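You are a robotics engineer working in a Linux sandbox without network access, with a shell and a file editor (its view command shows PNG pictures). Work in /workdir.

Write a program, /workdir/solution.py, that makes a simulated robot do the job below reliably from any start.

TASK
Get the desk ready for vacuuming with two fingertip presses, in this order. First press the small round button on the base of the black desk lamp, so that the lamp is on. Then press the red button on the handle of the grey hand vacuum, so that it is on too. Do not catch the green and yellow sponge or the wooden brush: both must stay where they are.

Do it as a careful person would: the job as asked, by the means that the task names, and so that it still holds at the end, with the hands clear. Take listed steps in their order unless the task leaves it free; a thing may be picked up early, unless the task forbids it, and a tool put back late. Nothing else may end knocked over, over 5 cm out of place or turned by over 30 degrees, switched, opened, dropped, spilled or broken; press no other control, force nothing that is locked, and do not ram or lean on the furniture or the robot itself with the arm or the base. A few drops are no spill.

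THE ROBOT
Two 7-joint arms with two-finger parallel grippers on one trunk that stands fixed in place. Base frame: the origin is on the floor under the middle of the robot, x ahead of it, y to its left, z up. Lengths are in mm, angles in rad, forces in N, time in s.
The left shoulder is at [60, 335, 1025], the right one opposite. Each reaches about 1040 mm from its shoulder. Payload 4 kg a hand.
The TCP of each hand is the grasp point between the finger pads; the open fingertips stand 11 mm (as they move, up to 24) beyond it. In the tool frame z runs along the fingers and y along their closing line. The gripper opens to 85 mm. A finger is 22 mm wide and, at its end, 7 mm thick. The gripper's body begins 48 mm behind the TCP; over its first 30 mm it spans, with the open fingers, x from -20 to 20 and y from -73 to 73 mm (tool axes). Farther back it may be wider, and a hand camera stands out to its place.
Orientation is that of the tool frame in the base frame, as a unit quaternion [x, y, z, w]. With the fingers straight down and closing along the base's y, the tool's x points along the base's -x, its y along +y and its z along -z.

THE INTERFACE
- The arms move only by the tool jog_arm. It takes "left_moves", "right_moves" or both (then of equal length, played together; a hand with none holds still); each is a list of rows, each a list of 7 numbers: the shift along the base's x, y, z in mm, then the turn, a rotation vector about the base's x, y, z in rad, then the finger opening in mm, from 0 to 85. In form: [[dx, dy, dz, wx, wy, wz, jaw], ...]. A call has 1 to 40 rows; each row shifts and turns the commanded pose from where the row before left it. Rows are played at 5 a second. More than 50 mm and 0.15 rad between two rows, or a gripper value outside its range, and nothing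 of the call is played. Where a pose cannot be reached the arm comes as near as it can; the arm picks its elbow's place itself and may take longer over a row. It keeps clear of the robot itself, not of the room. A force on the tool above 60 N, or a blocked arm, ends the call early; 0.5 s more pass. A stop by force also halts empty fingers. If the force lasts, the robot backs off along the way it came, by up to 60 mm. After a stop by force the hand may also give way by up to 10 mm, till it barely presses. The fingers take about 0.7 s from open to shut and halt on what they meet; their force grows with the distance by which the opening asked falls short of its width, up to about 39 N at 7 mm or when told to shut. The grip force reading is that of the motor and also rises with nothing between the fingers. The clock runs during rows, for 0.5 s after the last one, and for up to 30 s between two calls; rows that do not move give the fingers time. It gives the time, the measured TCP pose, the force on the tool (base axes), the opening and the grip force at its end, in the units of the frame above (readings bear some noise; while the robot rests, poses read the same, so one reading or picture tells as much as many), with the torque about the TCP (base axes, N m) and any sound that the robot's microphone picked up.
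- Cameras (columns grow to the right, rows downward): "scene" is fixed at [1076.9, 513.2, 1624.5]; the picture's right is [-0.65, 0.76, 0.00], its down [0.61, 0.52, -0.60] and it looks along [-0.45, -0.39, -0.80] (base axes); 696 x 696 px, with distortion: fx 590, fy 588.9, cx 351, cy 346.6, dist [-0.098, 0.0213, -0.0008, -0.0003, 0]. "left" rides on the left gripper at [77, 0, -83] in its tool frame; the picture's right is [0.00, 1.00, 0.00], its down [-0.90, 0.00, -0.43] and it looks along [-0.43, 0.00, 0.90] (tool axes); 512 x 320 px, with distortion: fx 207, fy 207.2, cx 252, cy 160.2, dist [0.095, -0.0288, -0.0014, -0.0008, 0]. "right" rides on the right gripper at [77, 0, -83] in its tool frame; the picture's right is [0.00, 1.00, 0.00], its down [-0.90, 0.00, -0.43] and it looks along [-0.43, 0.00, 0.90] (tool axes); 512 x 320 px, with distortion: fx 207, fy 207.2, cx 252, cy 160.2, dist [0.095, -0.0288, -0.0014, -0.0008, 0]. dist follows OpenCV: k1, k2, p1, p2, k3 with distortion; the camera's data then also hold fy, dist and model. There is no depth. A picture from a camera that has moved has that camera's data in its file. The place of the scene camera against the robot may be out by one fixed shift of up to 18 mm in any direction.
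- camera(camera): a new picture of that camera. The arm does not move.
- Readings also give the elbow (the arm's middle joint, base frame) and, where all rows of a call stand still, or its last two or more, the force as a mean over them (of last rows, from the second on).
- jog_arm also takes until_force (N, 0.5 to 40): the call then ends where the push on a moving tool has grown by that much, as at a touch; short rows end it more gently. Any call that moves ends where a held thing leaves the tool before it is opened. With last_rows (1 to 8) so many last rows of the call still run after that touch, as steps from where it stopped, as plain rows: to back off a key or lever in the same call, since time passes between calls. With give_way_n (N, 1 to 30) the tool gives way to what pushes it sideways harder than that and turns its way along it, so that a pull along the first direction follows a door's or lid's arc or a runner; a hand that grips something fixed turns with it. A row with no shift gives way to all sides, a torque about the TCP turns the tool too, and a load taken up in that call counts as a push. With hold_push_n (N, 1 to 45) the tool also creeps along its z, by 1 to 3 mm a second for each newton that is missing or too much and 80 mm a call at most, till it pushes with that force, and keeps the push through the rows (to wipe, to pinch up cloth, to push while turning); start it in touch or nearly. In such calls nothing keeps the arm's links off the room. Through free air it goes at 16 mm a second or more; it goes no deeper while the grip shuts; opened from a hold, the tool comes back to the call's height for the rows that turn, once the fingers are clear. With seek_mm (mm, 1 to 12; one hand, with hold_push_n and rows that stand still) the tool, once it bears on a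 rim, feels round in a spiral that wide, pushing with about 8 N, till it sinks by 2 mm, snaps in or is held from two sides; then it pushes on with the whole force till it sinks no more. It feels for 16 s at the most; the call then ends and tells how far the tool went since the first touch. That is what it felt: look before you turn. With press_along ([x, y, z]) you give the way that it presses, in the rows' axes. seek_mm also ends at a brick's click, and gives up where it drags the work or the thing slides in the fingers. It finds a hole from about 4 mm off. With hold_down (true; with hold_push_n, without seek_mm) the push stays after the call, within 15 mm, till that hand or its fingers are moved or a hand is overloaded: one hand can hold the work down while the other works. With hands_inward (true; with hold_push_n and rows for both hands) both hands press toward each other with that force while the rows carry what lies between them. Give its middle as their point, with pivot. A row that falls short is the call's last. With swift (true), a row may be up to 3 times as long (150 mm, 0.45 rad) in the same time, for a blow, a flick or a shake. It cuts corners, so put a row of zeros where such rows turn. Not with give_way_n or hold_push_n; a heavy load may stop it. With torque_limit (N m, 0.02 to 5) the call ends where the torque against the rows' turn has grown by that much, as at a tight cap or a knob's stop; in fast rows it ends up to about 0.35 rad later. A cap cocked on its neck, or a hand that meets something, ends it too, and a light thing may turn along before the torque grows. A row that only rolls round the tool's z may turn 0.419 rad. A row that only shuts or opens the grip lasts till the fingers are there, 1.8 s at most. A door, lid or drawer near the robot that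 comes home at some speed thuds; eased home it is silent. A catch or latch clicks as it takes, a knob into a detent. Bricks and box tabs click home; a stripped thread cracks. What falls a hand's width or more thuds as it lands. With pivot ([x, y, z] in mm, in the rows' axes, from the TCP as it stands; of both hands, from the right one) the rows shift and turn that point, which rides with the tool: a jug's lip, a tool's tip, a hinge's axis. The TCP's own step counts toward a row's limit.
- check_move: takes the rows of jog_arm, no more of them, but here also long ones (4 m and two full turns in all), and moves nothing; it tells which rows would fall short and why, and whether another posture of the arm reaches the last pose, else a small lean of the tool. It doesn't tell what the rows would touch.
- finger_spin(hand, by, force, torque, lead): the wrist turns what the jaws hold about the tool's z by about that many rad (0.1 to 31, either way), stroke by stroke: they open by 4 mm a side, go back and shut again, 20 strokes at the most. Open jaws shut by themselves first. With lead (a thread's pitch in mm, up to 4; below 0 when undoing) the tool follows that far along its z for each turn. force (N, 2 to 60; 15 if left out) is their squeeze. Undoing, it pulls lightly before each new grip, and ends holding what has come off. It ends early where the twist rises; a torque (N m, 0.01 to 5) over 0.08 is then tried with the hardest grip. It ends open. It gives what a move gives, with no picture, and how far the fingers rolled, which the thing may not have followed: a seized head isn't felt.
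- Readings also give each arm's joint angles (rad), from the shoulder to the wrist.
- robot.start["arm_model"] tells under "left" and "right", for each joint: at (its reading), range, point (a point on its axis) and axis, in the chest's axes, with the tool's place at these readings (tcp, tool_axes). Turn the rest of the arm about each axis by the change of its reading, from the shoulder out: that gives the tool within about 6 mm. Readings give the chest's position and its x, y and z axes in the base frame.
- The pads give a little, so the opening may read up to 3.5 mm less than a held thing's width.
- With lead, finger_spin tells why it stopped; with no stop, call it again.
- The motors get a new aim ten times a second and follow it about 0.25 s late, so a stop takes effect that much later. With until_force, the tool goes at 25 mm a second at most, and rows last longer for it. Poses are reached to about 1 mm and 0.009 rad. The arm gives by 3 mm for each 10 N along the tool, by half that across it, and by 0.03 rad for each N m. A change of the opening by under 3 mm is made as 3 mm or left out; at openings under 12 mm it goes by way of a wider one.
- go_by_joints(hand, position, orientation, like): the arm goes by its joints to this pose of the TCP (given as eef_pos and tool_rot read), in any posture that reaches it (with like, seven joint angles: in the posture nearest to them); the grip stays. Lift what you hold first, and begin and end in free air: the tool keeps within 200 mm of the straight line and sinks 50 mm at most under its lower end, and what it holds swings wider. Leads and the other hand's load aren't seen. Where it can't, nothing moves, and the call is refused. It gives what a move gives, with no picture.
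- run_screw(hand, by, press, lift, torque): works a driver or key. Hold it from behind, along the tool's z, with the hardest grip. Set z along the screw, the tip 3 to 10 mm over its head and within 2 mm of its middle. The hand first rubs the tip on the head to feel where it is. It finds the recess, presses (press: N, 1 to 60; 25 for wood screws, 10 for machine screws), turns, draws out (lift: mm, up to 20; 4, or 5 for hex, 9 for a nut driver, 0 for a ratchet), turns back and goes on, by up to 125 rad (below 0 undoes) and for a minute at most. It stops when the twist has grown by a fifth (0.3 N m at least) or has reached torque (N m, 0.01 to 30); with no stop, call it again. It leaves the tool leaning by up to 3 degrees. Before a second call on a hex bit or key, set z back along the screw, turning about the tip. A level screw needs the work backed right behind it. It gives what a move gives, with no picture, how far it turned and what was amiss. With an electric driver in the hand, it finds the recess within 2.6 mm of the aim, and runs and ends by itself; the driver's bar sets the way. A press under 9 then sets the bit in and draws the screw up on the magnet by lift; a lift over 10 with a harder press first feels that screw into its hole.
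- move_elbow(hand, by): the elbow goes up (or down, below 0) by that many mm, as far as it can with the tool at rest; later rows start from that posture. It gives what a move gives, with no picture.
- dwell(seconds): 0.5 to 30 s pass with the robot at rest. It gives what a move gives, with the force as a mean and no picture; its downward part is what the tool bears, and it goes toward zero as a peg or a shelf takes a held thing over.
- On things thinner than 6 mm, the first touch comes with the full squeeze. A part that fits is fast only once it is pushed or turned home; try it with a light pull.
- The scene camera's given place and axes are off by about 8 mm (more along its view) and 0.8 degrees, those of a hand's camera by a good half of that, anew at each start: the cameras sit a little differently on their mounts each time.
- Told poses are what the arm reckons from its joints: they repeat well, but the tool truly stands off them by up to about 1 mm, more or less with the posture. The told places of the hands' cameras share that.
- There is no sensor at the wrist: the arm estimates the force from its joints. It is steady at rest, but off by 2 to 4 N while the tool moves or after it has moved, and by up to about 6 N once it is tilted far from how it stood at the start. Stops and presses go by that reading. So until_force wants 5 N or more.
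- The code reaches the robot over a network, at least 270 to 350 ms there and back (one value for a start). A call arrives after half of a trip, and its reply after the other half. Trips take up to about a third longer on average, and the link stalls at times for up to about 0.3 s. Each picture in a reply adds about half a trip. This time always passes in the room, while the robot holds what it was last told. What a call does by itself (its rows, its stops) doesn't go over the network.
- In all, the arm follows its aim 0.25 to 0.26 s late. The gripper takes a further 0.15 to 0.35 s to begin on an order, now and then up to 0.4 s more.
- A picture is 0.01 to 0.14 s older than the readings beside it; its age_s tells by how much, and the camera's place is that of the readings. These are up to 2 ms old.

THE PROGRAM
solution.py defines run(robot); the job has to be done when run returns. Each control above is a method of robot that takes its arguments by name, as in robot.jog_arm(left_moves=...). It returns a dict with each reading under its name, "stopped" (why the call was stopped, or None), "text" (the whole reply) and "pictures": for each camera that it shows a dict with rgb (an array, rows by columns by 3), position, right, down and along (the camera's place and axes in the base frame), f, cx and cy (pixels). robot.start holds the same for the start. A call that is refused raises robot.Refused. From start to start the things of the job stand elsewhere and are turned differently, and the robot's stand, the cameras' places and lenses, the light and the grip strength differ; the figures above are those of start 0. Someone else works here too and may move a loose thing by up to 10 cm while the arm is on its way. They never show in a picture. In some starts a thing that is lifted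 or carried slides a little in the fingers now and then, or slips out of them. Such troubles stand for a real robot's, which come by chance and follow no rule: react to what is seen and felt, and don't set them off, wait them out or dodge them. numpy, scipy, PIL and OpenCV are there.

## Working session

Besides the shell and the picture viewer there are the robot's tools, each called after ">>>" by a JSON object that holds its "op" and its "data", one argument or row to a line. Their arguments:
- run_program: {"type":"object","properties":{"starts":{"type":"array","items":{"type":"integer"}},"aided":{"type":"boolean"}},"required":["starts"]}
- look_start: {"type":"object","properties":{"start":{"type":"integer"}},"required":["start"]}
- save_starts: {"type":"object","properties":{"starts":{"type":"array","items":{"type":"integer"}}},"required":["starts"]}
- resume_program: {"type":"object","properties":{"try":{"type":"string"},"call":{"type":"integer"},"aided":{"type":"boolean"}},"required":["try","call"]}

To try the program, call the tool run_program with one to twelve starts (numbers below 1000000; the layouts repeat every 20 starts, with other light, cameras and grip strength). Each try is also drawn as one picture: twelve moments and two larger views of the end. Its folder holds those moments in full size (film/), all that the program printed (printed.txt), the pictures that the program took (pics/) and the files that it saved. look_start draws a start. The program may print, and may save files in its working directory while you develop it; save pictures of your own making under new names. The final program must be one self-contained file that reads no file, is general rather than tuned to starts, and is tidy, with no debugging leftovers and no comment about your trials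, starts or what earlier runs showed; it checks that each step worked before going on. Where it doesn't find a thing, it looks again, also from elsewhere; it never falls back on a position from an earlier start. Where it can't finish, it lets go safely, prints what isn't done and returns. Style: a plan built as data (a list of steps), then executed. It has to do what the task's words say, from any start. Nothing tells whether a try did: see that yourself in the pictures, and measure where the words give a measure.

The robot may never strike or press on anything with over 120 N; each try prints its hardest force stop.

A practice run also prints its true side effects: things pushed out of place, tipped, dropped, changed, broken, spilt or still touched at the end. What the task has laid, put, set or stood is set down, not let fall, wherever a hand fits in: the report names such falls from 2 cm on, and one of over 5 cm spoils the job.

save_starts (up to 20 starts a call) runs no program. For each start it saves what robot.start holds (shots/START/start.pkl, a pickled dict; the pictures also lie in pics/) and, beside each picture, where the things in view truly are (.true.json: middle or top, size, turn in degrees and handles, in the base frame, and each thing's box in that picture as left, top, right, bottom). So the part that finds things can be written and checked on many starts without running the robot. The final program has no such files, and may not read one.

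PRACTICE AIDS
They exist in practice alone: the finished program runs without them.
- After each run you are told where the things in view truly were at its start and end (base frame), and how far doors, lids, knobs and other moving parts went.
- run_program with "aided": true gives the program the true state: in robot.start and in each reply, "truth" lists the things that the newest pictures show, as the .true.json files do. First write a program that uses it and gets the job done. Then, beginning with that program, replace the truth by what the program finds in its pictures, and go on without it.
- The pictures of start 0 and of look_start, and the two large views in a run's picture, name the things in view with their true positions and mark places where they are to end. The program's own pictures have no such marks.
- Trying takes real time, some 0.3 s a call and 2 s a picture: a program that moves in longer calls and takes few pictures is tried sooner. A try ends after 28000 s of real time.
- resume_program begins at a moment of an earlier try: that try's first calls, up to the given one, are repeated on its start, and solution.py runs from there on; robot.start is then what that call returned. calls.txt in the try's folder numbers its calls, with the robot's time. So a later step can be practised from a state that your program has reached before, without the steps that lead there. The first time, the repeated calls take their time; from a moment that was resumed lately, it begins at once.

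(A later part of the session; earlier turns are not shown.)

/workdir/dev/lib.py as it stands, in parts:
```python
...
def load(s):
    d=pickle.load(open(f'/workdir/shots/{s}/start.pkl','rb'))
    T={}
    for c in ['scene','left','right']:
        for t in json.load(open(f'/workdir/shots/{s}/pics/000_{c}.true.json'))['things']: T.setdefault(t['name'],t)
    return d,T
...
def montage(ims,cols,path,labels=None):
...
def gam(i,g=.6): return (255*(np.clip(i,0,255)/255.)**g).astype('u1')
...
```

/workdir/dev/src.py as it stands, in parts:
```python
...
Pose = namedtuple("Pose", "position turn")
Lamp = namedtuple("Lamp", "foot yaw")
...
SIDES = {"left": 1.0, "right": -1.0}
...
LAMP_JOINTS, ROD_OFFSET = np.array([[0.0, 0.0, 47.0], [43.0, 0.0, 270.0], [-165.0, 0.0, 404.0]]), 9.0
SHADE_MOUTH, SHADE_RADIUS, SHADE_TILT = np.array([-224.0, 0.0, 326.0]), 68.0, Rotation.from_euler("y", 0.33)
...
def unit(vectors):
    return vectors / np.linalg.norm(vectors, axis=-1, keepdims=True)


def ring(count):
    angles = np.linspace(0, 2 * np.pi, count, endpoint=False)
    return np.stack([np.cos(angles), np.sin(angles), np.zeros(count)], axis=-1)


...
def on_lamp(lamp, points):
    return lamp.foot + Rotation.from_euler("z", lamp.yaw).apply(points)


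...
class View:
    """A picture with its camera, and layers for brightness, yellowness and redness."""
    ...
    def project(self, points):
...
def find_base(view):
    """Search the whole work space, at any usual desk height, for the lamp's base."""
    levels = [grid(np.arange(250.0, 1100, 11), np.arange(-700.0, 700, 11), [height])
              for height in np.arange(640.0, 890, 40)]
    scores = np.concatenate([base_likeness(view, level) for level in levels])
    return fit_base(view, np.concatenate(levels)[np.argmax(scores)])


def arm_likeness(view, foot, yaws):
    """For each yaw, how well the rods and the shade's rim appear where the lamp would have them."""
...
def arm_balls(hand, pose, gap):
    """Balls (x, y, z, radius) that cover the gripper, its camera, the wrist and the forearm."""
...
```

View /workdir/runs/008_start106/film.png

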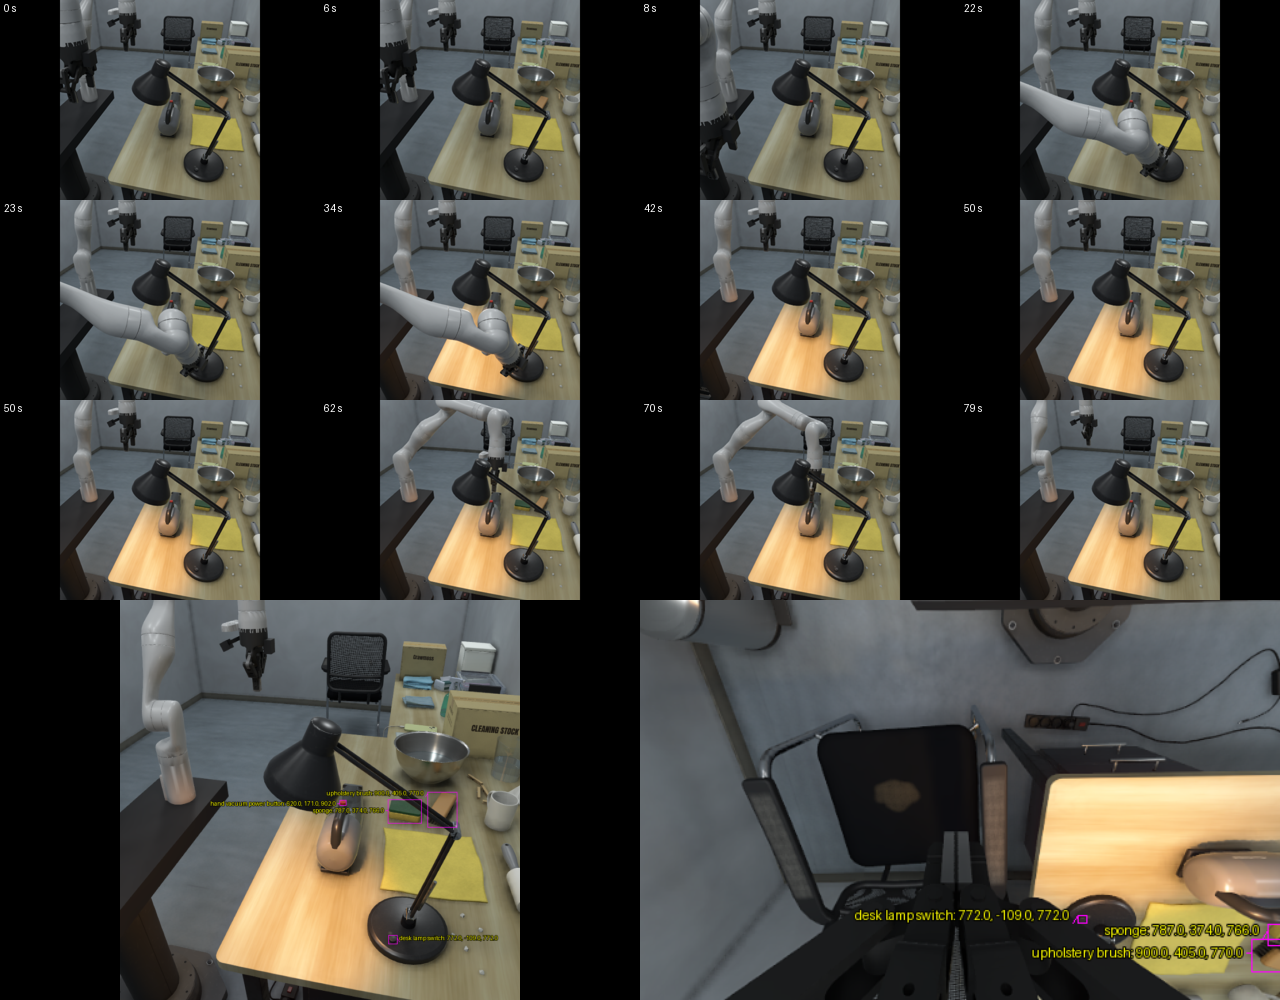

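```bash
cd /workdir/dev; python3 - <<'EOF'
from lib import *
np.set_printoptions(suppress=True,linewidth=200)
for s in range(60):
    d,T=load(s)
    print(s,T['desk lamp switch']['centre'],'L',d['left_eef_pos'],d['left_joint angles'][6],np.round(d['left_tool_rot'],2),'R',d['right_eef_pos'],d['right_joint angles'][6])
for run in ('006_start5','008_start101'):
  log=pickle.load(open(f'../runs/{run}/log.pkl','rb'))
  print(run,log[0][3]['right_joint angles'])
  for step,name,kw,r in log:
    if name=='jog_arm':
        h='right' if 'right_moves' in kw else 'left'
        print('  ',step,h,r[h+'_eef_pos'],r[h+'_joint angles'],r[h+'_elbow'])
EOF
```

```text
0 [722.0, -109.0, 772.0] L [393.8, 237.2, 1134.8] 2.855 [0. 1. 0. 0.] R [432.3, -153.9, 1092.0] 2.503
1 [722.0, -109.0, 772.0] L [407.2, 214.3, 1095.7] 2.754 [-0.  1. -0.  0.] R [441.2, -129.9, 1098.1] 2.496
2 [672.0, -159.0, 772.0] L [434.2, 150.8, 1094.3] 2.531 [0. 1. 0. 0.] R [347.0, -145.8, 1172.9] 2.574
3 [722.0, -209.0, 772.0] L [433.0, 153.6, 1097.4] 2.538 [ 0.  1.  0. -0.] R [411.0, -206.1, 1091.7] 2.461
4 [772.0, -159.0, 772.0] L [336.7, 167.7, 1171.2] 2.613 [0. 1. 0. 0.] R [348.2, -141.7, 1194.6] 2.567
5 [772.0, -159.0, 772.0] L [420.9, 184.9, 1128.8] 2.594 [0. 1. 0. 0.] R [307.6, -576.8, 1184.3] -2.318
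6 [772.0, -109.0, 772.0] L [428.2, 167.1, 1137.0] 2.604 [0. 1. 0. 0.] R [340.1, -158.8, 1185.2] 2.606
7 [672.0, -159.0, 772.0] L [417.3, 193.5, 1117.2] 2.473 [ 0.  1. -0.  0.] R [422.4, -181.5, 1144.8] 2.616
8 [722.0, -159.0, 772.0] L [442.2, 125.9, 1126.7] 2.499 [0. 1. 0. 0.] R [430.1, -161.7, 1110.5] 2.571
9 [772.0, -159.0, 772.0] L [425.0, 174.4, 1089.8] 2.609 [0. 1. 0. 0.] R [308.5, -576.7, 1191.3] -2.293
10 [722.0, -209.0, 772.0] L [425.7, 173.4, 1110.2] 2.508 [0. 1. 0. 0.] R [403.1, -222.9, 1109.4] 2.344
11 [722.0, -209.0, 772.0] L [358.1, 115.4, 1168.7] 2.496 [0. 1. 0. 0.] R [394.8, -235.6, 1149.0] 2.482
12 [772.0, -159.0, 772.0] L [361.2, 102.8, 1160.4] 2.496 [0. 1. 0. 0.] R [399.6, -227.9, 1138.9] 2.594
13 [722.0, -159.0, 772.0] L [351.5, 133.9, 1162.4] 2.546 [0. 1. 0. 0.] R [427.5, -168.9, 1140.8] 2.592
14 [772.0, -159.0, 772.0] L [410.3, 207.4, 1127.4] 2.683 [-0.  1.  0.  0.] R [400.1, -226.1, 1106.3] 2.519
15 [722.0, -159.0, 772.0] L [349.0, 141.3, 1175.5] 2.564 [0. 1. 0. 0.] R [400.7, -225.7, 1110.6] 2.492
16 [672.0, -209.0, 772.0] L [360.1, 106.6, 1158.5] 2.494 [0. 1. 0. 0.] R [389.6, -244.5, 1152.0] 2.492
17 [722.0, -209.0, 772.0] L [360.5, 108.0, 1169.4] 2.505 [0. 1. 0. 0.] R [402.4, -222.5, 1097.8] 2.499
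18 [722.0, -109.0, 772.0] L [333.7, 173.2, 1179.4] 2.625 [0. 1. 0. 0.] R [325.8, -557.9, 1182.0] -2.346
19 [672.0, -159.0, 772.0] L [418.4, 189.9, 1152.9] 2.58 [0. 1. 0. 0.] R [351.2, -134.7, 1168.5] 2.553
20 [722.0, -109.0, 772.0] L [429.5, 164.0, 1117.4] 2.621 [0. 1. 0. 0.] R [420.5, -187.0, 1121.3] 2.55
21 [722.0, -109.0, 772.0] L [353.3, 128.4, 1169.6] 2.527 [0. 1. 0. 0.] R [437.5, -143.1, 1088.8] 2.513
22 [672.0, -159.0, 772.0] L [433.2, 155.3, 1100.0] 2.58 [0. 1. 0. 0.] R [416.0, -196.7, 1125.1] 2.576
23 [722.0, -209.0, 772.0] L [438.2, 138.9, 1099.5] 2.494 [0. 1. 0. 0.] R [411.4, -205.9, 1156.3] 2.628
24 [772.0, -159.0, 772.0] L [442.0, 124.4, 1111.7] 2.491 [ 0.  1.  0. -0.] R [307.7, -577.7, 1192.8] -2.339
25 [772.0, -159.0, 772.0] L [426.7, 171.7, 1109.3] 2.597 [-0.  1. -0.  0.] R [305.6, -578.2, 1101.0] -2.342
26 [772.0, -109.0, 772.0] L [352.9, 130.1, 1186.1] 2.532 [0. 1. 0. 0.] R [415.7, -198.2, 1114.7] 2.499
27 [672.0, -159.0, 772.0] L [414.7, 198.9, 1118.1] 2.506 [ 0.  1. -0.  0.] R [347.0, -145.6, 1159.9] 2.539
28 [722.0, -159.0, 772.0] L [430.0, 163.8, 1110.8] 2.623 [0. 1. 0. 0.] R [397.7, -231.0, 1165.5] 2.505
29 [772.0, -159.0, 772.0] L [419.9, 187.1, 1145.9] 2.525 [0. 1. 0. 0.] R [404.6, -219.0, 1090.0] 2.485
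30 [722.0, -209.0, 772.0] L [362.6, 99.7, 1160.5] 2.494 [0. 1. 0. 0.] R [412.3, -203.2, 1127.7] 2.489
31 [722.0, -209.0, 772.0] L [349.3, 138.3, 1191.4] 2.552 [ 0.  1.  0. -0.] R [383.0, -254.7, 1130.2] 2.309
32 [772.0, -159.0, 772.0] L [415.6, 196.9, 1144.7] 2.595 [0. 1. 0. 0.] R [308.0, -577.1, 1172.1] -2.321
33 [722.0, -159.0, 772.0] L [427.7, 168.8, 1132.5] 2.536 [0. 1. 0. 0.] R [347.3, -144.3, 1177.3] 2.571
34 [772.0, -159.0, 772.0] L [336.6, 167.7, 1188.9] 2.62 [0. 1. 0. 0.] R [413.5, -201.4, 1088.2] 2.501
35 [722.0, -159.0, 772.0] L [417.4, 192.6, 1163.6] 2.562 [0. 1. 0. 0.] R [345.5, -150.0, 1192.6] 2.587
36 [672.0, -209.0, 772.0] L [353.0, 130.1, 1152.6] 2.498 [0. 1. 0. 0.] R [401.0, -225.2, 1113.5] 2.353
37 [722.0, -209.0, 772.0] L [356.4, 119.2, 1170.8] 2.527 [0. 1. 0. 0.] R [459.5, -289.8, 1092.1] 2.501
38 [722.0, -109.0, 772.0] L [338.3, 164.2, 1190.7] 2.608 [0. 1. 0. 0.] R [426.3, -172.5, 1136.0] 2.616
39 [672.0, -159.0, 772.0] L [358.0, 114.9, 1148.4] 2.494 [ 0.  1.  0. -0.] R [338.8, -163.3, 1181.0] 2.604
40 [722.0, -109.0, 772.0] L [401.4, 224.5, 1146.8] 2.794 [0. 1. 0. 0.] R [417.8, -193.4, 1114.0] 2.578
41 [722.0, -109.0, 772.0] L [430.9, 160.0, 1099.9] 2.485 [0. 1. 0. 0.] R [420.6, -185.5, 1085.6] 2.515
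42 [672.0, -159.0, 772.0] L [347.9, 143.0, 1165.0] 2.553 [0. 1. 0. 0.] R [412.4, -203.5, 1143.3] 2.564
43 [722.0, -209.0, 772.0] L [354.7, 127.0, 1160.9] 2.522 [0. 1. 0. 0.] R [384.6, -252.4, 1129.8] 2.423
44 [772.0, -159.0, 772.0] L [419.6, 188.2, 1130.8] 2.667 [0. 1. 0. 0.] R [400.2, -225.9, 1178.0] 2.529
45 [772.0, -159.0, 772.0] L [358.1, 113.3, 1156.8] 2.491 [0. 1. 0. 0.] R [420.1, -186.9, 1132.7] 2.634
46 [772.0, -109.0, 772.0] L [414.0, 200.8, 1112.6] 2.672 [0. 1. 0. 0.] R [428.9, -165.4, 1107.8] 2.56
47 [672.0, -159.0, 772.0] L [348.0, 142.7, 1190.3] 2.562 [0. 1. 0. 0.] R [423.0, -180.2, 1138.6] 2.634
48 [722.0, -159.0, 772.0] L [420.1, 188.8, 1129.5] 2.698 [0. 1. 0. 0.] R [427.4, -171.3, 1139.1] 2.599
49 [772.0, -159.0, 772.0] L [337.0, 167.8, 1182.1] 2.613 [-0.  1.  0. -0.] R [346.2, -146.4, 1177.6] 2.574
50 [722.0, -209.0, 772.0] L [435.7, 145.3, 1101.7] 2.519 [0. 1. 0. 0.] R [409.9, -206.9, 1125.5] 2.501
51 [722.0, -209.0, 772.0] L [367.2, 84.0, 1150.2] 2.435 [0. 1. 0. 0.] R [398.9, -228.1, 1115.8] 2.361
52 [772.0, -159.0, 772.0] L [361.9, 103.3, 1171.3] 2.503 [0. 1. 0. 0.] R [422.6, -182.4, 1114.2] 2.489
53 [722.0, -159.0, 772.0] L [357.0, 118.5, 1169.1] 2.512 [0. 1. 0. 0.] R [347.1, -144.8, 1192.4] 2.573
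54 [772.0, -159.0, 772.0] L [361.0, 107.2, 1142.9] 2.503 [0. 1. 0. 0.] R [411.8, -206.0, 1145.9] 2.564
55 [722.0, -159.0, 772.0] L [440.8, 131.5, 1111.5] 2.503 [ 0.  1. -0.  0.] R [417.9, -190.7, 1128.7] 2.555
56 [672.0, -209.0, 772.0] L [428.8, 166.2, 1134.1] 2.58 [-0.  1.  0.  0.] R [462.5, -285.6, 1097.3] 2.592
57 [722.0, -209.0, 772.0] L [443.1, 123.1, 1135.2] 2.52 [0. 1. 0. 0.] R [393.5, -239.1, 1148.7] 2.335
58 [722.0, -109.0, 772.0] L [426.7, 170.8, 1131.8] 2.63 [0. 1. 0. 0.] R [432.3, -156.7, 1122.2] 2.56
59 [672.0, -159.0, 772.0] L [361.3, 105.6, 1179.2] 2.487 [0. 1. 0. 0.] R [491.7, -233.2, 1093.4] 2.662
006_start5 [-0.51, 0.089, 0.316, 1.326, -0.026, 1.731, -2.318]
   approach:lamp right [755.0, -237.7, 934.7] [0.068, 0.995, 0.471, 0.791, -0.923, 1.445, -3.063] [413.8, -311.8, 1251.0]
   aim:lamp right [798.1, -212.1, 853.4] [0.188, 1.293, 1.087, 0.599, -1.541, 1.587, -3.067] [461.1, -262.0, 1135.2]
   aim:lamp right [762.5, -184.5, 822.9] [0.339, 1.257, 1.073, 0.913, -1.529, 1.513, -2.899] [442.2, -204.1, 1149.0]
   press:lamp right [762.6, -166.3, 814.6] [0.368, 1.276, 1.089, 0.911, -1.553, 1.503, -2.916] [440.1, -193.1, 1142.0]
   press:lamp right [761.9, -166.4, 821.6] [0.367, 1.255, 1.066, 0.916, -1.524, 1.494, -2.925] [437.9, -194.0, 1150.0]
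   press:lamp right [762.7, -184.6, 822.2] [0.333, 1.255, 1.058, 0.904, -1.513, 1.51, -2.901] [441.9, -207.0, 1149.9]
   withdraw:lamp right [754.9, -237.1, 934.3] [0.248, 1.117, 1.124, 0.824, -1.459, 1.681, -2.967] [431.0, -245.0, 1203.9]
   withdraw:lamp right [479.6, -350.3, 1037.7] [0.452, 0.593, 1.407, 1.7, -0.969, 1.747, -2.347] [280.9, -235.1, 1370.0]
   withdraw:lamp right [330.3, -400.4, 1118.4] [1.22, 0.469, 2.15, 1.73, -0.391, 1.677, -2.197] [141.0, -151.9, 1398.0]
   approach:vacuum left [629.7, 122.2, 1084.7] [0.206, 0.852, -0.604, 0.506, 0.457, 1.852, 2.642] [368.9, 272.2, 1305.0]
   aim:vacuum left [668.1, 123.0, 994.9] [0.176, 0.948, -0.585, 0.609, 0.473, 1.66, 2.642] [396.1, 276.9, 1273.0]
   aim:vacuum left [621.3, 123.7, 957.7] [0.098, 0.836, -0.613, 0.995, 0.447, 1.426, 2.534] [368.9, 305.9, 1309.9]
   press:vacuum left [615.1, 121.0, 941.9] [0.094, 0.836, -0.611, 1.051, 0.449, 1.377, 2.513] [369.0, 306.9, 1309.8]
   press:vacuum left [614.4, 121.1, 953.3] [0.093, 0.827, -0.618, 1.03, 0.442, 1.405, 2.529] [367.0, 308.1, 1312.1]
   withdraw:vacuum left [629.6, 122.2, 1084.5] [0.206, 0.841, -0.595, 0.527, 0.45, 1.836, 2.637] [366.1, 273.1, 1307.9]
   withdraw:vacuum left [330.4, 399.4, 1117.7] [-1.751, 0.358, -1.93, 1.688, 0.337, 1.576, 2.941] [21.2, 467.0, 1421.0]
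008_start101 [-0.592, 0.082, 0.136, 1.447, -0.01, 1.613, -2.416]
   approach:lamp right [713.2, -185.3, 941.0] [0.159, 0.857, 0.382, 1.044, -0.836, 1.29, -3.067] [376.1, -284.9, 1299.0]
   aim:lamp right [761.4, -173.5, 870.3] [0.164, 1.059, 0.438, 0.86, -0.942, 1.286, -3.067] [424.0, -276.1, 1228.0]
   aim:lamp right [722.9, -143.6, 839.0] [0.237, 0.997, 0.407, 1.115, -0.972, 1.121, -2.964] [406.0, -252.1, 1250.8]
   press:lamp right [719.4, -117.4, 808.8] [0.274, 1.033, 0.387, 1.138, -0.997, 1.054, -2.955] [411.1, -236.8, 1238.0]
   press:lamp right [719.6, -117.9, 794.6] [0.269, 1.054, 0.377, 1.143, -1.009, 1.031, -2.936] [415.0, -238.0, 1231.1]
   press:lamp right [718.7, -117.5, 807.7] [0.279, 1.033, 0.389, 1.138, -0.99, 1.052, -2.964] [409.9, -236.0, 1238.0]
   press:lamp right [723.7, -143.4, 840.3] [0.236, 0.995, 0.401, 1.114, -0.967, 1.121, -2.969] [406.2, -253.1, 1252.0]
   withdraw:lamp right [712.0, -185.9, 941.9] [0.182, 0.855, 0.44, 1.063, -0.89, 1.302, -3.037] [375.0, -278.0, 1298.9]
   withdraw:lamp right [330.2, -399.7, 1127.1] [0.403, -0.119, 0.576, 1.693, 0.063, 1.55, -2.972] [20.0, -354.0, 1442.9]
   approach:vacuum left [580.7, 179.8, 1096.3] [0.108, 0.604, -0.384, 0.899, 0.213, 1.672, 2.735] [296.1, 310.1, 1372.9]
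   aim:vacuum left [621.4, 169.4, 1016.6] [0.124, 0.73, -0.37, 0.927, 0.248, 1.524, 2.723] [337.1, 300.9, 1340.0]
   aim:vacuum left [579.8, 168.8, 973.3] [0.098, 0.648, -0.386, 1.225, 0.243, 1.312, 2.667] [311.0, 311.1, 1361.9]
   press:vacuum left [568.2, 169.7, 937.7] [0.084, 0.654, -0.389, 1.337, 0.248, 1.201, 2.651] [314.1, 315.0, 1360.0]
   press:vacuum left [568.4, 169.2, 926.2] [0.082, 0.663, -0.391, 1.361, 0.255, 1.164, 2.642] [316.9, 315.1, 1358.0]
   press:vacuum left [567.9, 169.3, 937.5] [0.08, 0.656, -0.398, 1.335, 0.25, 1.203, 2.655] [314.8, 315.8, 1360.2]
   press:vacuum left [580.7, 169.2, 973.9] [0.089, 0.651, -0.398, 1.22, 0.25, 1.318, 2.662] [313.0, 313.0, 1361.0]
   withdraw:vacuum left [579.9, 180.4, 1096.6] [0.098, 0.604, -0.415, 0.904, 0.237, 1.67, 2.719] [296.0, 313.2, 1372.7]
   withdraw:vacuum left [329.5, 400.2, 1128.8] [-1.73, 0.363, -1.927, 1.649, 0.339, 1.621, 2.936] [23.9, 470.1, 1419.9]
```

```bash
cd /workdir/dev; cat > a4.py <<'EOF'
from lib import *
import src as S
np.set_printoptions(suppress=True,linewidth=220)
yaws=np.radians(np.arange(-180.,180))
for path in sorted(glob.glob('../runs/'+sys.argv[1])):
    log=pickle.load(open(path+'/log.pkl','rb')); s=int(path.split('start')[-1]); _,T=load(s%20)
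    b=np.array(T['desk lamp switch']['centre'])+[30,46,0]; b[2]=750
    P=[(st,kw['camera'],r['pictures'][kw['camera']]) for st,n,kw,r in log if n=='camera' and st.startswith('survey')][:9]
    for k in range(0,len(P),3):
        o=[]
        for st,c,p in P[k:k+3]:
            v=S.View(p); foot,l=S.find_base(v)
            sc=np.max([S.arm_likeness(v, foot + q * S.unit(foot - v.position), yaws) for q in np.arange(-18,19,6)],axis=0)
            o.append(f'{c[0]} {l:.2f} {(foot-b).round()} y{sc.argmax()-180}:{sc.max():.2f}/{sc[180]:.2f}'.ljust(46))
        print(s,st[7:9],*o,flush=True)
EOF
python3 a4.py '008_start10[0-5]' > /tmp/a.txt & python3 a4.py '008_start1[01][6-9]' > /tmp/b.txt;  python3 a4.py '008_start11[01]' >> /tmp/b.txt; wait; cat /tmp/a.txt /tmp/b.txt
python3 - <<'EOF'
from lib import *
import src as S
for run in ('008_start104','008_start101','008_start106'):
  log=pickle.load(open(f'../runs/{run}/log.pkl','rb'))
  for h in('left','right'):
    m=log[0][3]['arm_model'][h]; print(h,m['axis'][6],m['tool_axes'][2])
  for step,name,kw,r in log:
    if name in('jog_arm','start'):
      for h in (['right'] if 'right_moves' in kw else ['left'] if 'left_moves' in kw else ['left','right']):
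        P=S.Pose(np.array(r[h+'_eef_pos']),Rot.from_quat(r[h+'_tool_rot'])); B=S.arm_balls(h,P,0)
        x,y,_=P.turn.inv().apply(B[-1,:3]-B[6,:3]); x2,y2,_=P.turn.inv().apply(r[h+'_elbow']-B[6,:3])
        print('  ',step,h,r[h+'_joint angles'][6],np.round(S.SIDES[h]*np.arctan2(y,-x),2),np.round(S.SIDES[h]*np.arctan2(y2,-x2),2),(r[h+'_elbow']-B[-1,:3]).round())
EOF
```

```text
100 la s 0.95 [ -0.   2. -21.] y0:1.94/1.94           l 0.77 [-1. -3. -7.] y-18:0.45/0.27            r 0.96 [-2.  2. -3.] y-3:0.87/0.84            
100 la s 0.95 [ -0.   2. -21.] y0:1.97/1.97           l 0.78 [-2. -2. -6.] y-33:0.43/0.28            r 0.49 [-118.  -38.   86.] y-117:0.08/0.04    
100 va s 0.88 [  4.  -1. -12.] y0:2.15/2.15           l 0.78 [-1. -3. -7.] y-19:0.46/0.26            r 0.57 [ 1.  8. -5.] y-107:0.21/0.14          
101 la s 0.96 [21. 18.  5.] y-2:1.45/1.37             l 0.70 [ 1. -1.  1.] y-175:0.05/0.01           r 0.74 [ 11.   7. -12.] y-92:0.25/0.16        
101 la s 0.96 [21. 18.  5.] y-2:1.44/1.38             l 0.70 [ 1. -1.  1.] y-168:0.04/0.02           r 0.74 [ 11.   7. -12.] y-92:0.27/0.17        
101 va s 0.95 [21. 11. -1.] y-2:1.45/1.36             l 0.68 [ 4. -2. -1.] y-88:0.05/0.02            r 0.63 [ 12.   4. -12.] y-117:0.35/0.29       
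102 la s 0.90 [ 1. -7. 19.] y0:2.08/2.08              l 0.65 [ 8.  8. -7.] y109:0.51/0.42            r 0.79 [5. 4. 1.] y-1:0.94/0.94               
102 la s 0.91 [ 1. -7. 19.] y0:2.06/2.06              l 0.67 [ 7.  9. -6.] y110:0.53/0.42            r 0.71 [-2.  2. 12.] y13:0.51/0.45            
102 va s 0.91 [ 1. -5. 14.] y-1:2.15/2.13             l 0.66 [ 7. 11. -5.] y-13:0.50/0.39            r 0.91 [4. 5. 4.] y-1:0.71/0.70               
103 la s 0.82 [  4. -11.  -8.] y-1:2.33/2.28          l 0.55 [-13.   3.  -5.] y-31:0.44/0.17         r 0.77 [ 5. -5.  0.] y-1:0.56/0.53            
103 la s 0.82 [  3. -10.  -8.] y-1:2.33/2.29          l 0.55 [-12.   4.  -7.] y-31:0.43/0.20         r 0.70 [-40. -56.  65.] y-63:0.06/0.01        
103 va s 0.82 [  3. -10.  -7.] y-4:2.31/2.27          l 0.55 [-14.   5.  -4.] y-30:0.41/0.21         r 0.56 [ 6. -4.  2.] y-138:0.01/0.00          
104 la s 0.81 [  7. -11. -10.] y-1:2.00/1.90          l 0.59 [-11.  -5.  11.] y130:0.07/0.05         r 0.95 [-1.  0. -4.] y-1:0.72/0.69            
104 la s 0.79 [  7. -11. -10.] y-1:2.06/1.96          l 0.60 [-11.  -5.  12.] y67:0.08/0.04          r 0.68 [-2.  1. -3.] y124:0.07/0.03           
104 va s 0.75 [  8. -11.  -7.] y-1:2.24/2.15          l 0.60 [-10.  -5.  12.] y112:0.07/0.05         r 0.48 [  6.  10. -12.] y-171:0.01/0.01       
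105 la s 0.92 [-3.  6.  3.] y0:1.46/1.46              l 0.79 [ 7. -3. -4.] y-22:0.46/0.33            r 0.51 [ -8. -17.  15.] y-132:0.08/0.02       
105 la s 0.90 [-3.  6.  3.] y0:1.47/1.47              l 0.77 [ 6. -2. -3.] y-22:0.48/0.30            r 0.49 [-13. -22.  20.] y-132:0.07/0.02       
105 la s 0.91 [-3.  6.  3.] y0:1.46/1.46              l 0.76 [ 6. -2. -3.] y-22:0.46/0.23            r 0.49 [-13. -22.  20.] y-132:0.08/0.02       
106 la s 0.82 [ -6. -19. -16.] y-12:1.48/0.68         l 0.65 [ 1.  3. -3.] y-21:0.41/0.18            r 0.85 [ 5.  2. -3.] y2:1.02/0.97             
106 la s 0.81 [ -6. -19. -16.] y-12:1.48/0.68         l 0.65 [ 1.  4. -4.] y-20:0.42/0.20            r 0.59 [ 0. -1.  2.] y-157:0.05/0.01          
106 va s 0.85 [ -6. -17. -19.] y-13:1.32/0.59         l 0.70 [-1.  5. -1.] y-20:0.43/0.19            r 0.46 [10.  8. -9.] y-89:0.02/0.01           
107 la s 0.95 [-20.   6. -13.] y-1:2.06/2.00          l 0.74 [-12.   3.  12.] y-23:0.33/0.25         r 0.97 [-0.  1.  0.] y12:0.82/0.68            
107 la s 0.93 [-20.   5. -13.] y-1:2.06/1.98          l 0.72 [-14.   6.  16.] y-16:0.40/0.17         r 0.58 [-9. -3.  3.] y31:0.13/0.06            
107 va s 0.93 [-20.   5. -13.] y-1:2.15/2.06          l 0.70 [-13.   5.  14.] y-21:0.38/0.19         r 0.84 [ 3.  7. -8.] y10:0.66/0.50            
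108 la s 0.96 [-4.  6.  9.] y0:2.42/2.42              l 0.75 [-5. -5.  5.] y-32:0.53/0.21            r 0.94 [-4. -6. -3.] y9:0.88/0.80             
108 la s 0.96 [-6. 10.  1.] y1:2.34/2.34              l 0.75 [-6. -5.  6.] y-31:0.50/0.22            r 0.51 [-48. -26.  31.] y-93:0.04/0.02        
108 va s 0.88 [-6. 10.  0.] y1:2.29/2.26              l 0.75 [-5. -5.  5.] y-32:0.49/0.20            r 0.56 [-2. -4. -7.] y17:0.06/0.03            
109 la s 0.98 [ 1. -9. 42.] y-1:2.70/2.68             l 0.66 [ 2. -9. -1.] y-25:0.46/0.21            r 0.62 [ 5.  3. -7.] y-107:0.09/0.09          
109 la s 0.98 [ 1. -9. 42.] y-1:2.71/2.70             l 0.66 [ 2. -9. -1.] y-25:0.46/0.30            r 0.57 [-1. -5.  0.] y-110:0.12/0.09          
109 la s 0.98 [ 1. -9. 41.] y-1:2.72/2.72             l 0.67 [ 1. -9. -1.] y-26:0.46/0.21            r 0.60 [ 1. -2. -3.] y-106:0.11/0.10          
110 la s 0.83 [-22.  23.  -9.] y-1:2.21/2.20          l 0.70 [-19.  15.  22.] y-48:0.26/0.02         r 0.73 [ 5. -3. -3.] y-2:0.59/0.55            
110 la s 0.84 [-22.  23.  -9.] y-1:2.21/2.19          l 0.71 [-18.  13.  20.] y-49:0.25/0.03         r 0.80 [ 6. -3. -6.] y-3:0.68/0.62            
110 va s 0.88 [-22.  23.  -9.] y-1:2.22/2.22          l 0.67 [-19.  15.  22.] y-48:0.26/0.03         r 0.54 [ 14.   5. -15.] y9:0.07/0.05          
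111 la s 0.94 [ 6.  2. -1.] y-1:2.54/2.50             l 0.75 [ 1.  2. -5.] y-27:0.56/0.25            r 0.94 [ 2.  4. -6.] y1:0.76/0.75             
111 la s 0.95 [ 6.  2. -1.] y-1:2.56/2.51             l 0.76 [ 2.  2. -6.] y-27:0.55/0.25            r 0.66 [-39. -43.  56.] y-156:0.05/0.02       
111 va s 0.92 [ 6.  2. -1.] y-1:2.50/2.44             l 0.75 [ 2.  2. -5.] y-27:0.54/0.23            r 0.54 [-1.  1. -1.] y-79:0.05/0.01           
left [0.0002, -0.0004, -1.0] [0.0002, -0.0004, -1.0]
right [-0.001, -0.0009, 1.0] [0.001, 0.0009, -1.0]
   start left 2.491 2.7 2.47 [37. 61. -8.]
   start right 2.564 2.55 2.54 [ 2. -2. -1.]
   stand_off:lamp right 3.063 -3.1 3.04 [  0. -43.  -4.]
   approach:lamp right 2.923 3.11 2.9 [ -3. -62. -15.]
   aim:lamp right 2.899 2.99 2.88 [ -0. -34. -10.]
   aim:lamp right 2.908 3.1 2.88 [  1. -62. -16.]
   press:lamp right 2.894 3.1 2.87 [  2. -65. -16.]
   press:lamp right 2.906 3.12 2.88 [  2. -67. -16.]
   press:lamp right 2.882 3.09 2.86 [  2. -65. -16.]
   press:lamp right 2.904 3.1 2.88 [  1. -62. -16.]
   withdraw:lamp right 2.908 3.1 2.88 [ -3. -66. -16.]
   withdraw:lamp right 2.779 -2.84 2.75 [ -33. -192.  -70.]
   withdraw:lamp right 2.78 -2.91 2.76 [  15. -189.  -41.]
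   approach:vacuum left 2.641 2.81 2.62 [ 25.  50. -14.]
   aim:vacuum left 2.665 2.84 2.64 [ 24.  55. -16.]
   aim:vacuum left 2.574 2.85 2.55 [ 37.  81. -23.]
   press:vacuum left 2.539 2.84 2.52 [ 39.  87. -24.]
   press:vacuum left 2.536 2.84 2.52 [ 38.  89. -24.]
   press:vacuum left 2.529 2.84 2.51 [ 39.  88. -24.]
   press:vacuum left 2.574 2.85 2.55 [ 36.  81. -23.]
   withdraw:vacuum left 2.642 2.81 2.62 [ 25.  50. -14.]
   withdraw:vacuum left 2.944 -2.89 2.92 [ -1. 145. -24.]
left [0.0001, 0.0002, -1.0] [0.0001, 0.0002, -1.0]
right [0.001, -0.0005, 1.0] [-0.001, 0.0005, -1.0]
   start left 2.791 2.83 2.77 [ 6. 18. -0.]
   start right -2.416 -2.44 -2.44 [ 0.  3. -1.]
   approach:lamp right -3.067 3.07 -3.08 [ 1. 49. -6.]
   aim:lamp right -3.067 3.07 -3.08 [-0. 53. -8.]
   aim:lamp right -2.964 -3.14 -2.98 [-3. 60. -9.]
   press:lamp right -2.955 -3.13 -2.97 [-5. 59. -8.]
   press:lamp right -2.936 -3.11 -2.95 [-6. 58. -7.]
   press:lamp right -2.964 3.14 -2.98 [-6. 59. -8.]
   press:lamp right -2.969 -3.14 -2.98 [-3. 59. -8.]
   withdraw:lamp right -3.037 3.08 -3.05 [ 2. 57. -8.]
   withdraw:lamp right -2.972 -2.9 -2.99 [ -6. -27.  -2.]
   approach:vacuum left 2.735 2.85 2.72 [15. 40. -5.]
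   aim:vacuum left 2.723 2.85 2.7 [16. 43. -6.]
   aim:vacuum left 2.667 2.82 2.64 [19. 51. -6.]
   press:vacuum left 2.651 2.83 2.63 [21. 55. -7.]
   press:vacuum left 2.642 2.83 2.62 [21. 57. -7.]
   press:vacuum left 2.655 2.84 2.63 [21. 56. -7.]
   press:vacuum left 2.662 2.83 2.64 [20. 53. -7.]
   withdraw:vacuum left 2.719 2.85 2.7 [17. 44. -6.]
   withdraw:vacuum left 2.936 -2.9 2.92 [ -1. 144. -25.]
left [-0.0009, 0.0002, -1.0] [-0.0009, 0.0002, -1.0]
right [-0.0016, 0.0004, 1.0] [0.0016, -0.0004, -1.0]
   start left 2.677 2.8 2.66 [18. 42. -3.]
   start right 2.611 2.78 2.59 [ 26. -52.  -6.]
   stand_off:lamp right 2.944 -3.1 2.92 [  3. -79. -12.]
   approach:lamp right 2.468 2.87 2.44 [  10. -104.  -29.]
   aim:lamp right 2.517 2.83 2.49 [  6. -86. -26.]
   aim:lamp right 2.442 2.86 2.41 [ 13. -96. -28.]
   press:lamp right 2.429 2.84 2.4 [ 14. -93. -27.]
   press:lamp right 2.438 2.87 2.41 [ 13. -95. -28.]
   press:lamp right 2.419 2.84 2.39 [ 14. -94. -27.]
   press:lamp right 2.44 2.86 2.41 [ 13. -98. -29.]
   withdraw:lamp right 2.456 2.88 2.43 [  10. -109.  -31.]
   withdraw:lamp right 2.819 -2.87 2.8 [ -71. -159.  -57.]
   withdraw:lamp right 2.772 -2.91 2.75 [  15. -191.  -43.]
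   approach:vacuum left 2.73 2.96 2.71 [ 24.  72. -18.]
   aim:vacuum left 2.773 2.99 2.75 [ 20.  70. -20.]
   aim:vacuum left 2.707 3.0 2.68 [ 26.  91. -24.]
   press:vacuum left 2.681 3.01 2.66 [ 27.  96. -25.]
   press:vacuum left 2.677 3.01 2.66 [ 27.  98. -25.]
   press:vacuum left 2.679 3.01 2.66 [ 28.  97. -25.]
   press:vacuum left 2.704 3.0 2.68 [ 27.  91. -23.]
   withdraw:vacuum left 2.726 2.95 2.71 [ 24.  72. -19.]
   withdraw:vacuum left 2.943 -2.9 2.92 [ -1. 144. -25.]
```

```bash
cd /workdir/dev; cat > v5.py <<'EOF'
from lib import *
import src as S
np.set_printoptions(suppress=True,linewidth=220)
log=pickle.load(open('../runs/008_start106/log.pkl','rb'))
p=[r['pictures']['scene'] for st,n,kw,r in log if n=='camera' and kw['camera']=='scene'][0]
v=S.View(p); foot,l=S.find_base(v); yaws=np.radians(np.arange(-30.,31,3))
print(v.position,foot)
for q in range(-60,61,6): print(q,(S.arm_likeness(v,foot+q*S.unit(foot-v.position),yaws)*10).round().astype(int))
ims=[]
for yaw in (0,-12):
    im=cv2.resize(gam(p['rgb']),None,fx=2,fy=2,interpolation=cv2.INTER_CUBIC); L=S.Lamp(foot,np.radians(yaw))
    pts=[np.linspace(a,b,20)+[0,s*9,0] for a,b in zip(S.LAMP_JOINTS,S.LAMP_JOINTS[1:]) for s in(-1,1)]+[S.SHADE_MOUTH+68*S.SHADE_TILT.apply(S.ring(40)),85*S.ring(40)]
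    uv=v.project(S.on_lamp(L,np.vstack(pts)))*2+.5
    for u in uv: cv2.circle(im,tuple(int(round(x)) for x in u),1,(0,255,0),-1)
    a=np.maximum(uv.min(0)-50,0).astype(int); b=(uv.max(0)+50).astype(int); ims.append(im[a[1]:b[1],a[0]:b[0]])
montage(ims,2,'/tmp/v.png')
EOF
python3 v5.py
```

```text
[ 723.4 -618.3 1413.1] [795.50407649 -81.99992876 733.69564791]
-60 [11 11 11 10 10 10 12 12 11 11 10  9  8  8  7  7  6  7  7  7  5]
-54 [11 11 10 10 10 11 12 13 11 11 11  8  8  7  7  6  6  7  7  6  6]
-48 [11 12 11 11 10 11 13 13 12 11  8  8  8  6  6  6  6  7  6  6  6]
-42 [11 11 11 10 11 11 13 14 12 10 10  8  7  6  6  5  6  7  6  6  6]
-36 [11 11 11 11 11 12 14 14 12 11 11  8  6  5  5  5  6  6  6  6  6]
-30 [11 11 11 11 11 12 14 15 12 13 10  6  5  5  5  5  6  6  6  5  6]
-24 [10 12 12 12 12 12 15 14 13 12  9  5  5  4  5  5  6  6  6  6  6]
-18 [10 11 11 12 11 12 15 13 12 12  7  4  4  4  5  5  6  6  6  6  6]
-12 [10 10 11 11 11 12 14 12 12 11  6  4  4  4  5  5  5  6  6  6  6]
-6 [10 10 10 11 11 12 12 10 11 10  5  4  4  4  4  5  5  6  6  6  6]
0 [10 10 10 10 11 12 11  9  9  9  6  4  4  4  4  5  5  7  6  6  6]
6 [ 9 10 11 11 11 12 11 10  9  7  6  4  4  4  5  5  6  7  7  7  6]
12 [ 8  9 11 11 11 11 10 10  9  7  5  4  3  3  4  5  6  6  6  7  5]
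18 [ 8  9 10 11 11 11 10 10  8  6  5  4  3  4  4  5  5  6  6  6  5]
24 [ 8  9 10 10 10 10  9  9  8  6  5  5  3  3  4  5  6  7  7  6  4]
30 [ 7  8  9 10 10  9  8  8  6  5  5  5  3  4  4  4  6  7  6  6  4]
36 [ 7  8  8 10 10  9  8  8  6  6  5  4  3  3  4  5  7  6  6  5  4]
42 [ 7  7  8  9 10  8  8  8  7  6  5  5  4  4  4  5  6  6  6  5  4]
48 [7 7 8 8 9 8 8 8 6 6 6 6 4 4 4 6 6 6 6 5 4]
54 [7 7 7 8 8 7 7 7 6 6 6 5 4 3 4 6 6 6 5 4 4]
60 [7 7 7 7 7 7 7 7 6 6 6 6 5 4 4 6 6 5 5 4 4]
```

View /tmp/v.png

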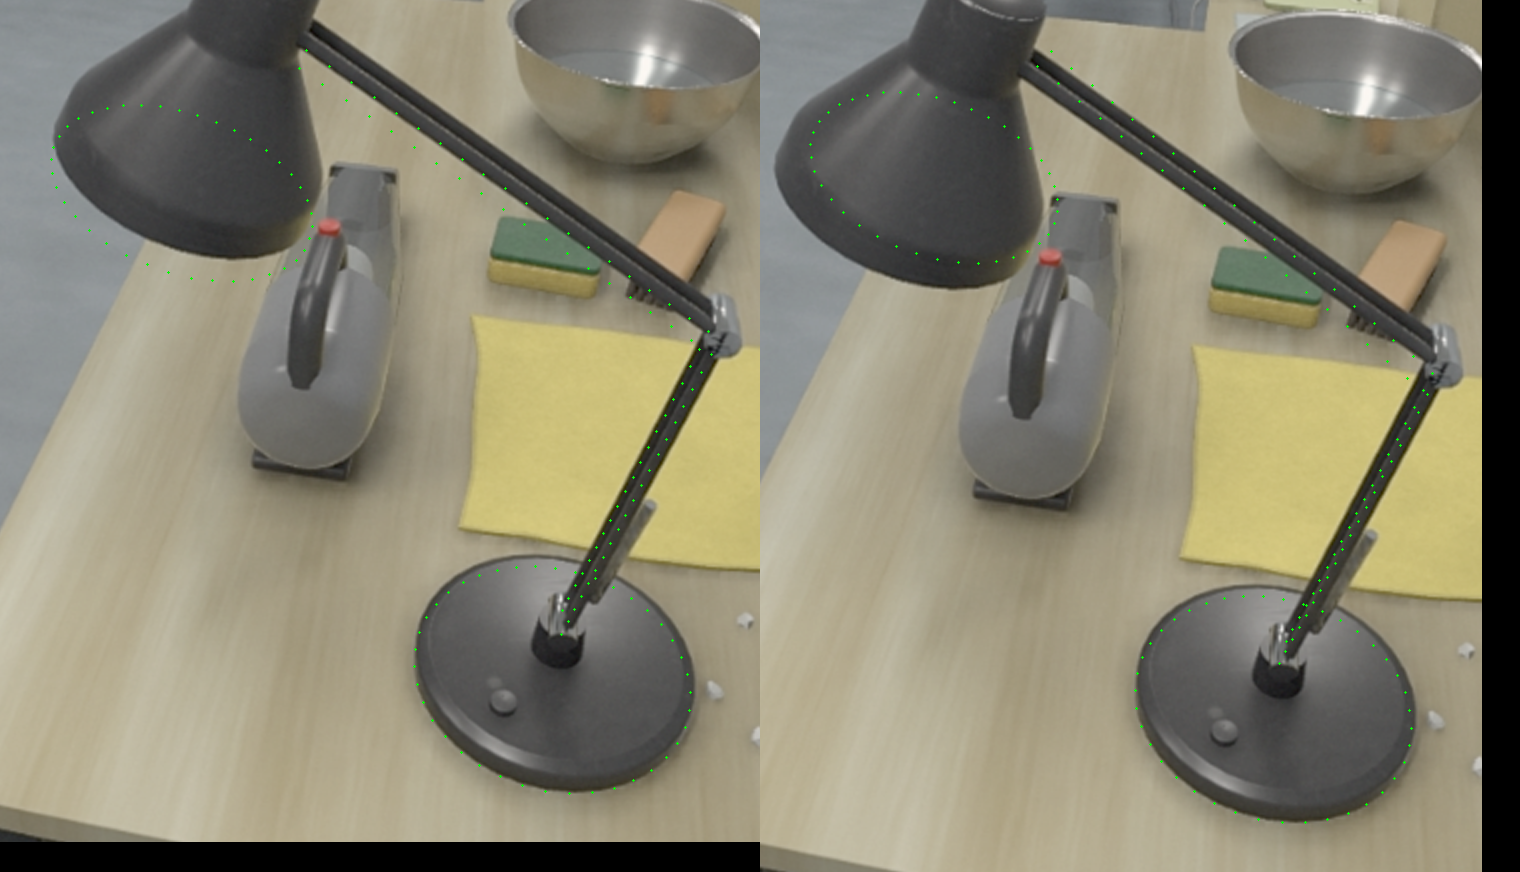

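```bash
cd /workdir/dev; cat > cache.py <<'EOF'
from lib import *
import src as S
out=[]
part=int(sys.argv[1])
items=[]
for s in range(60):
    d,T=load(s); items.append((f'shot{s}',s,[d['pictures'][c] for c in('scene','left','right')]))
for path in sorted(glob.glob('../runs/008_*')):
    log=pickle.load(open(path+'/log.pkl','rb')); s=int(path.split('start')[-1])
    P=[(st,r['pictures'][kw['camera']]) for st,n,kw,r in log if n=='camera' and st.startswith('survey')][:9]
    for k in range(0,len(P) if s not in(105,109) else 3,3): items.append((f'run{s}.{k//3}',s,[p for _,p in P[k:k+3]]))
for name,s,P in items[part::2]:
    _,T=load(s%20); b=np.array(T['desk lamp switch']['centre'])+[30,46,0]; b[2]=750
    out.append((name,b,P,[S.find_base(S.View(p)) for p in P]))
pickle.dump(out,open(f'/tmp/cache{part}.pkl','wb'))
EOF
export OMP_NUM_THREADS=1; python3 cache.py 0 & python3 cache.py 1; wait
cat > t_fuse.py <<'EOF'
from lib import *
import src as S
np.set_printoptions(suppress=True,linewidth=220)
C=pickle.load(open('/tmp/cache0.pkl','rb'))+pickle.load(open('/tmp/cache1.pkl','rb'))
for thr,drop,near,w in [(.6,.25,70,1),(.6,.25,70,.1),(.6,.5,70,1),(.6,.5,70,.1),(.55,.5,70,.1),(.55,.5,70,.03),(.55,.5,60,.1),(.55,.5,80,.1),(.5,.6,70,.1),(.5,.6,70,.03),(.55,.5,70,.3)]:
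    E=[]
    for name,b,P,F in C:
        bf,bl=max(F,key=lambda f:f[1]); K=[(np.array(p['position']),f) for p,(f,l) in zip(P,F) if l>max(thr,bl-drop) and np.linalg.norm(f-bf)<near]
        eyes=np.array([k[0] for k in K]); pts=np.array([k[1] for k in K]); L=S.unit(pts-eyes); A=np.eye(3)-(1-w)*L[:,:,None]*L[:,None,:]
        E.append(np.linalg.solve(A.sum(0),np.einsum('nij,nj->i',A,pts))-b)
    n=np.linalg.norm(E,axis=1); print(thr,drop,near,w,np.std(E,0).round(1),np.mean(n).round(1),np.sort(n)[-6:].round())
EOF
python3 t_fuse.py
```

```text
0.6 0.25 70 1 [8.6 7.  7.9] 12.0 [24. 26. 27. 29. 32. 42.]
0.6 0.25 70 0.1 [9.8 6.3 8.7] 12.8 [26. 26. 29. 32. 33. 42.]
0.6 0.5 70 1 [8.1 6.5 6.5] 11.2 [22. 23. 25. 26. 27. 29.]
0.6 0.5 70 0.1 [8.9 6.  7.3] 11.9 [23. 24. 25. 26. 29. 33.]
0.55 0.5 70 0.1 [8.6 5.6 7. ] 11.3 [19. 22. 24. 25. 29. 33.]
0.55 0.5 70 0.03 [9.3 5.7 8. ] 12.1 [23. 24. 25. 27. 30. 40.]
0.55 0.5 60 0.1 [8.6 5.5 7. ] 11.3 [19. 22. 24. 25. 29. 33.]
0.55 0.5 80 0.1 [8.6 5.3 7.1] 11.2 [19. 22. 24. 25. 29. 33.]
0.5 0.6 70 0.1 [8.4 5.4 6.6] 11.0 [18. 18. 22. 24. 25. 33.]
0.5 0.6 70 0.03 [9.1 5.4 7.6] 11.7 [20. 23. 24. 25. 27. 40.]
0.55 0.5 70 0.3 [7.9 5.7 6.2] 10.6 [18. 19. 21. 23. 27. 28.]
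```

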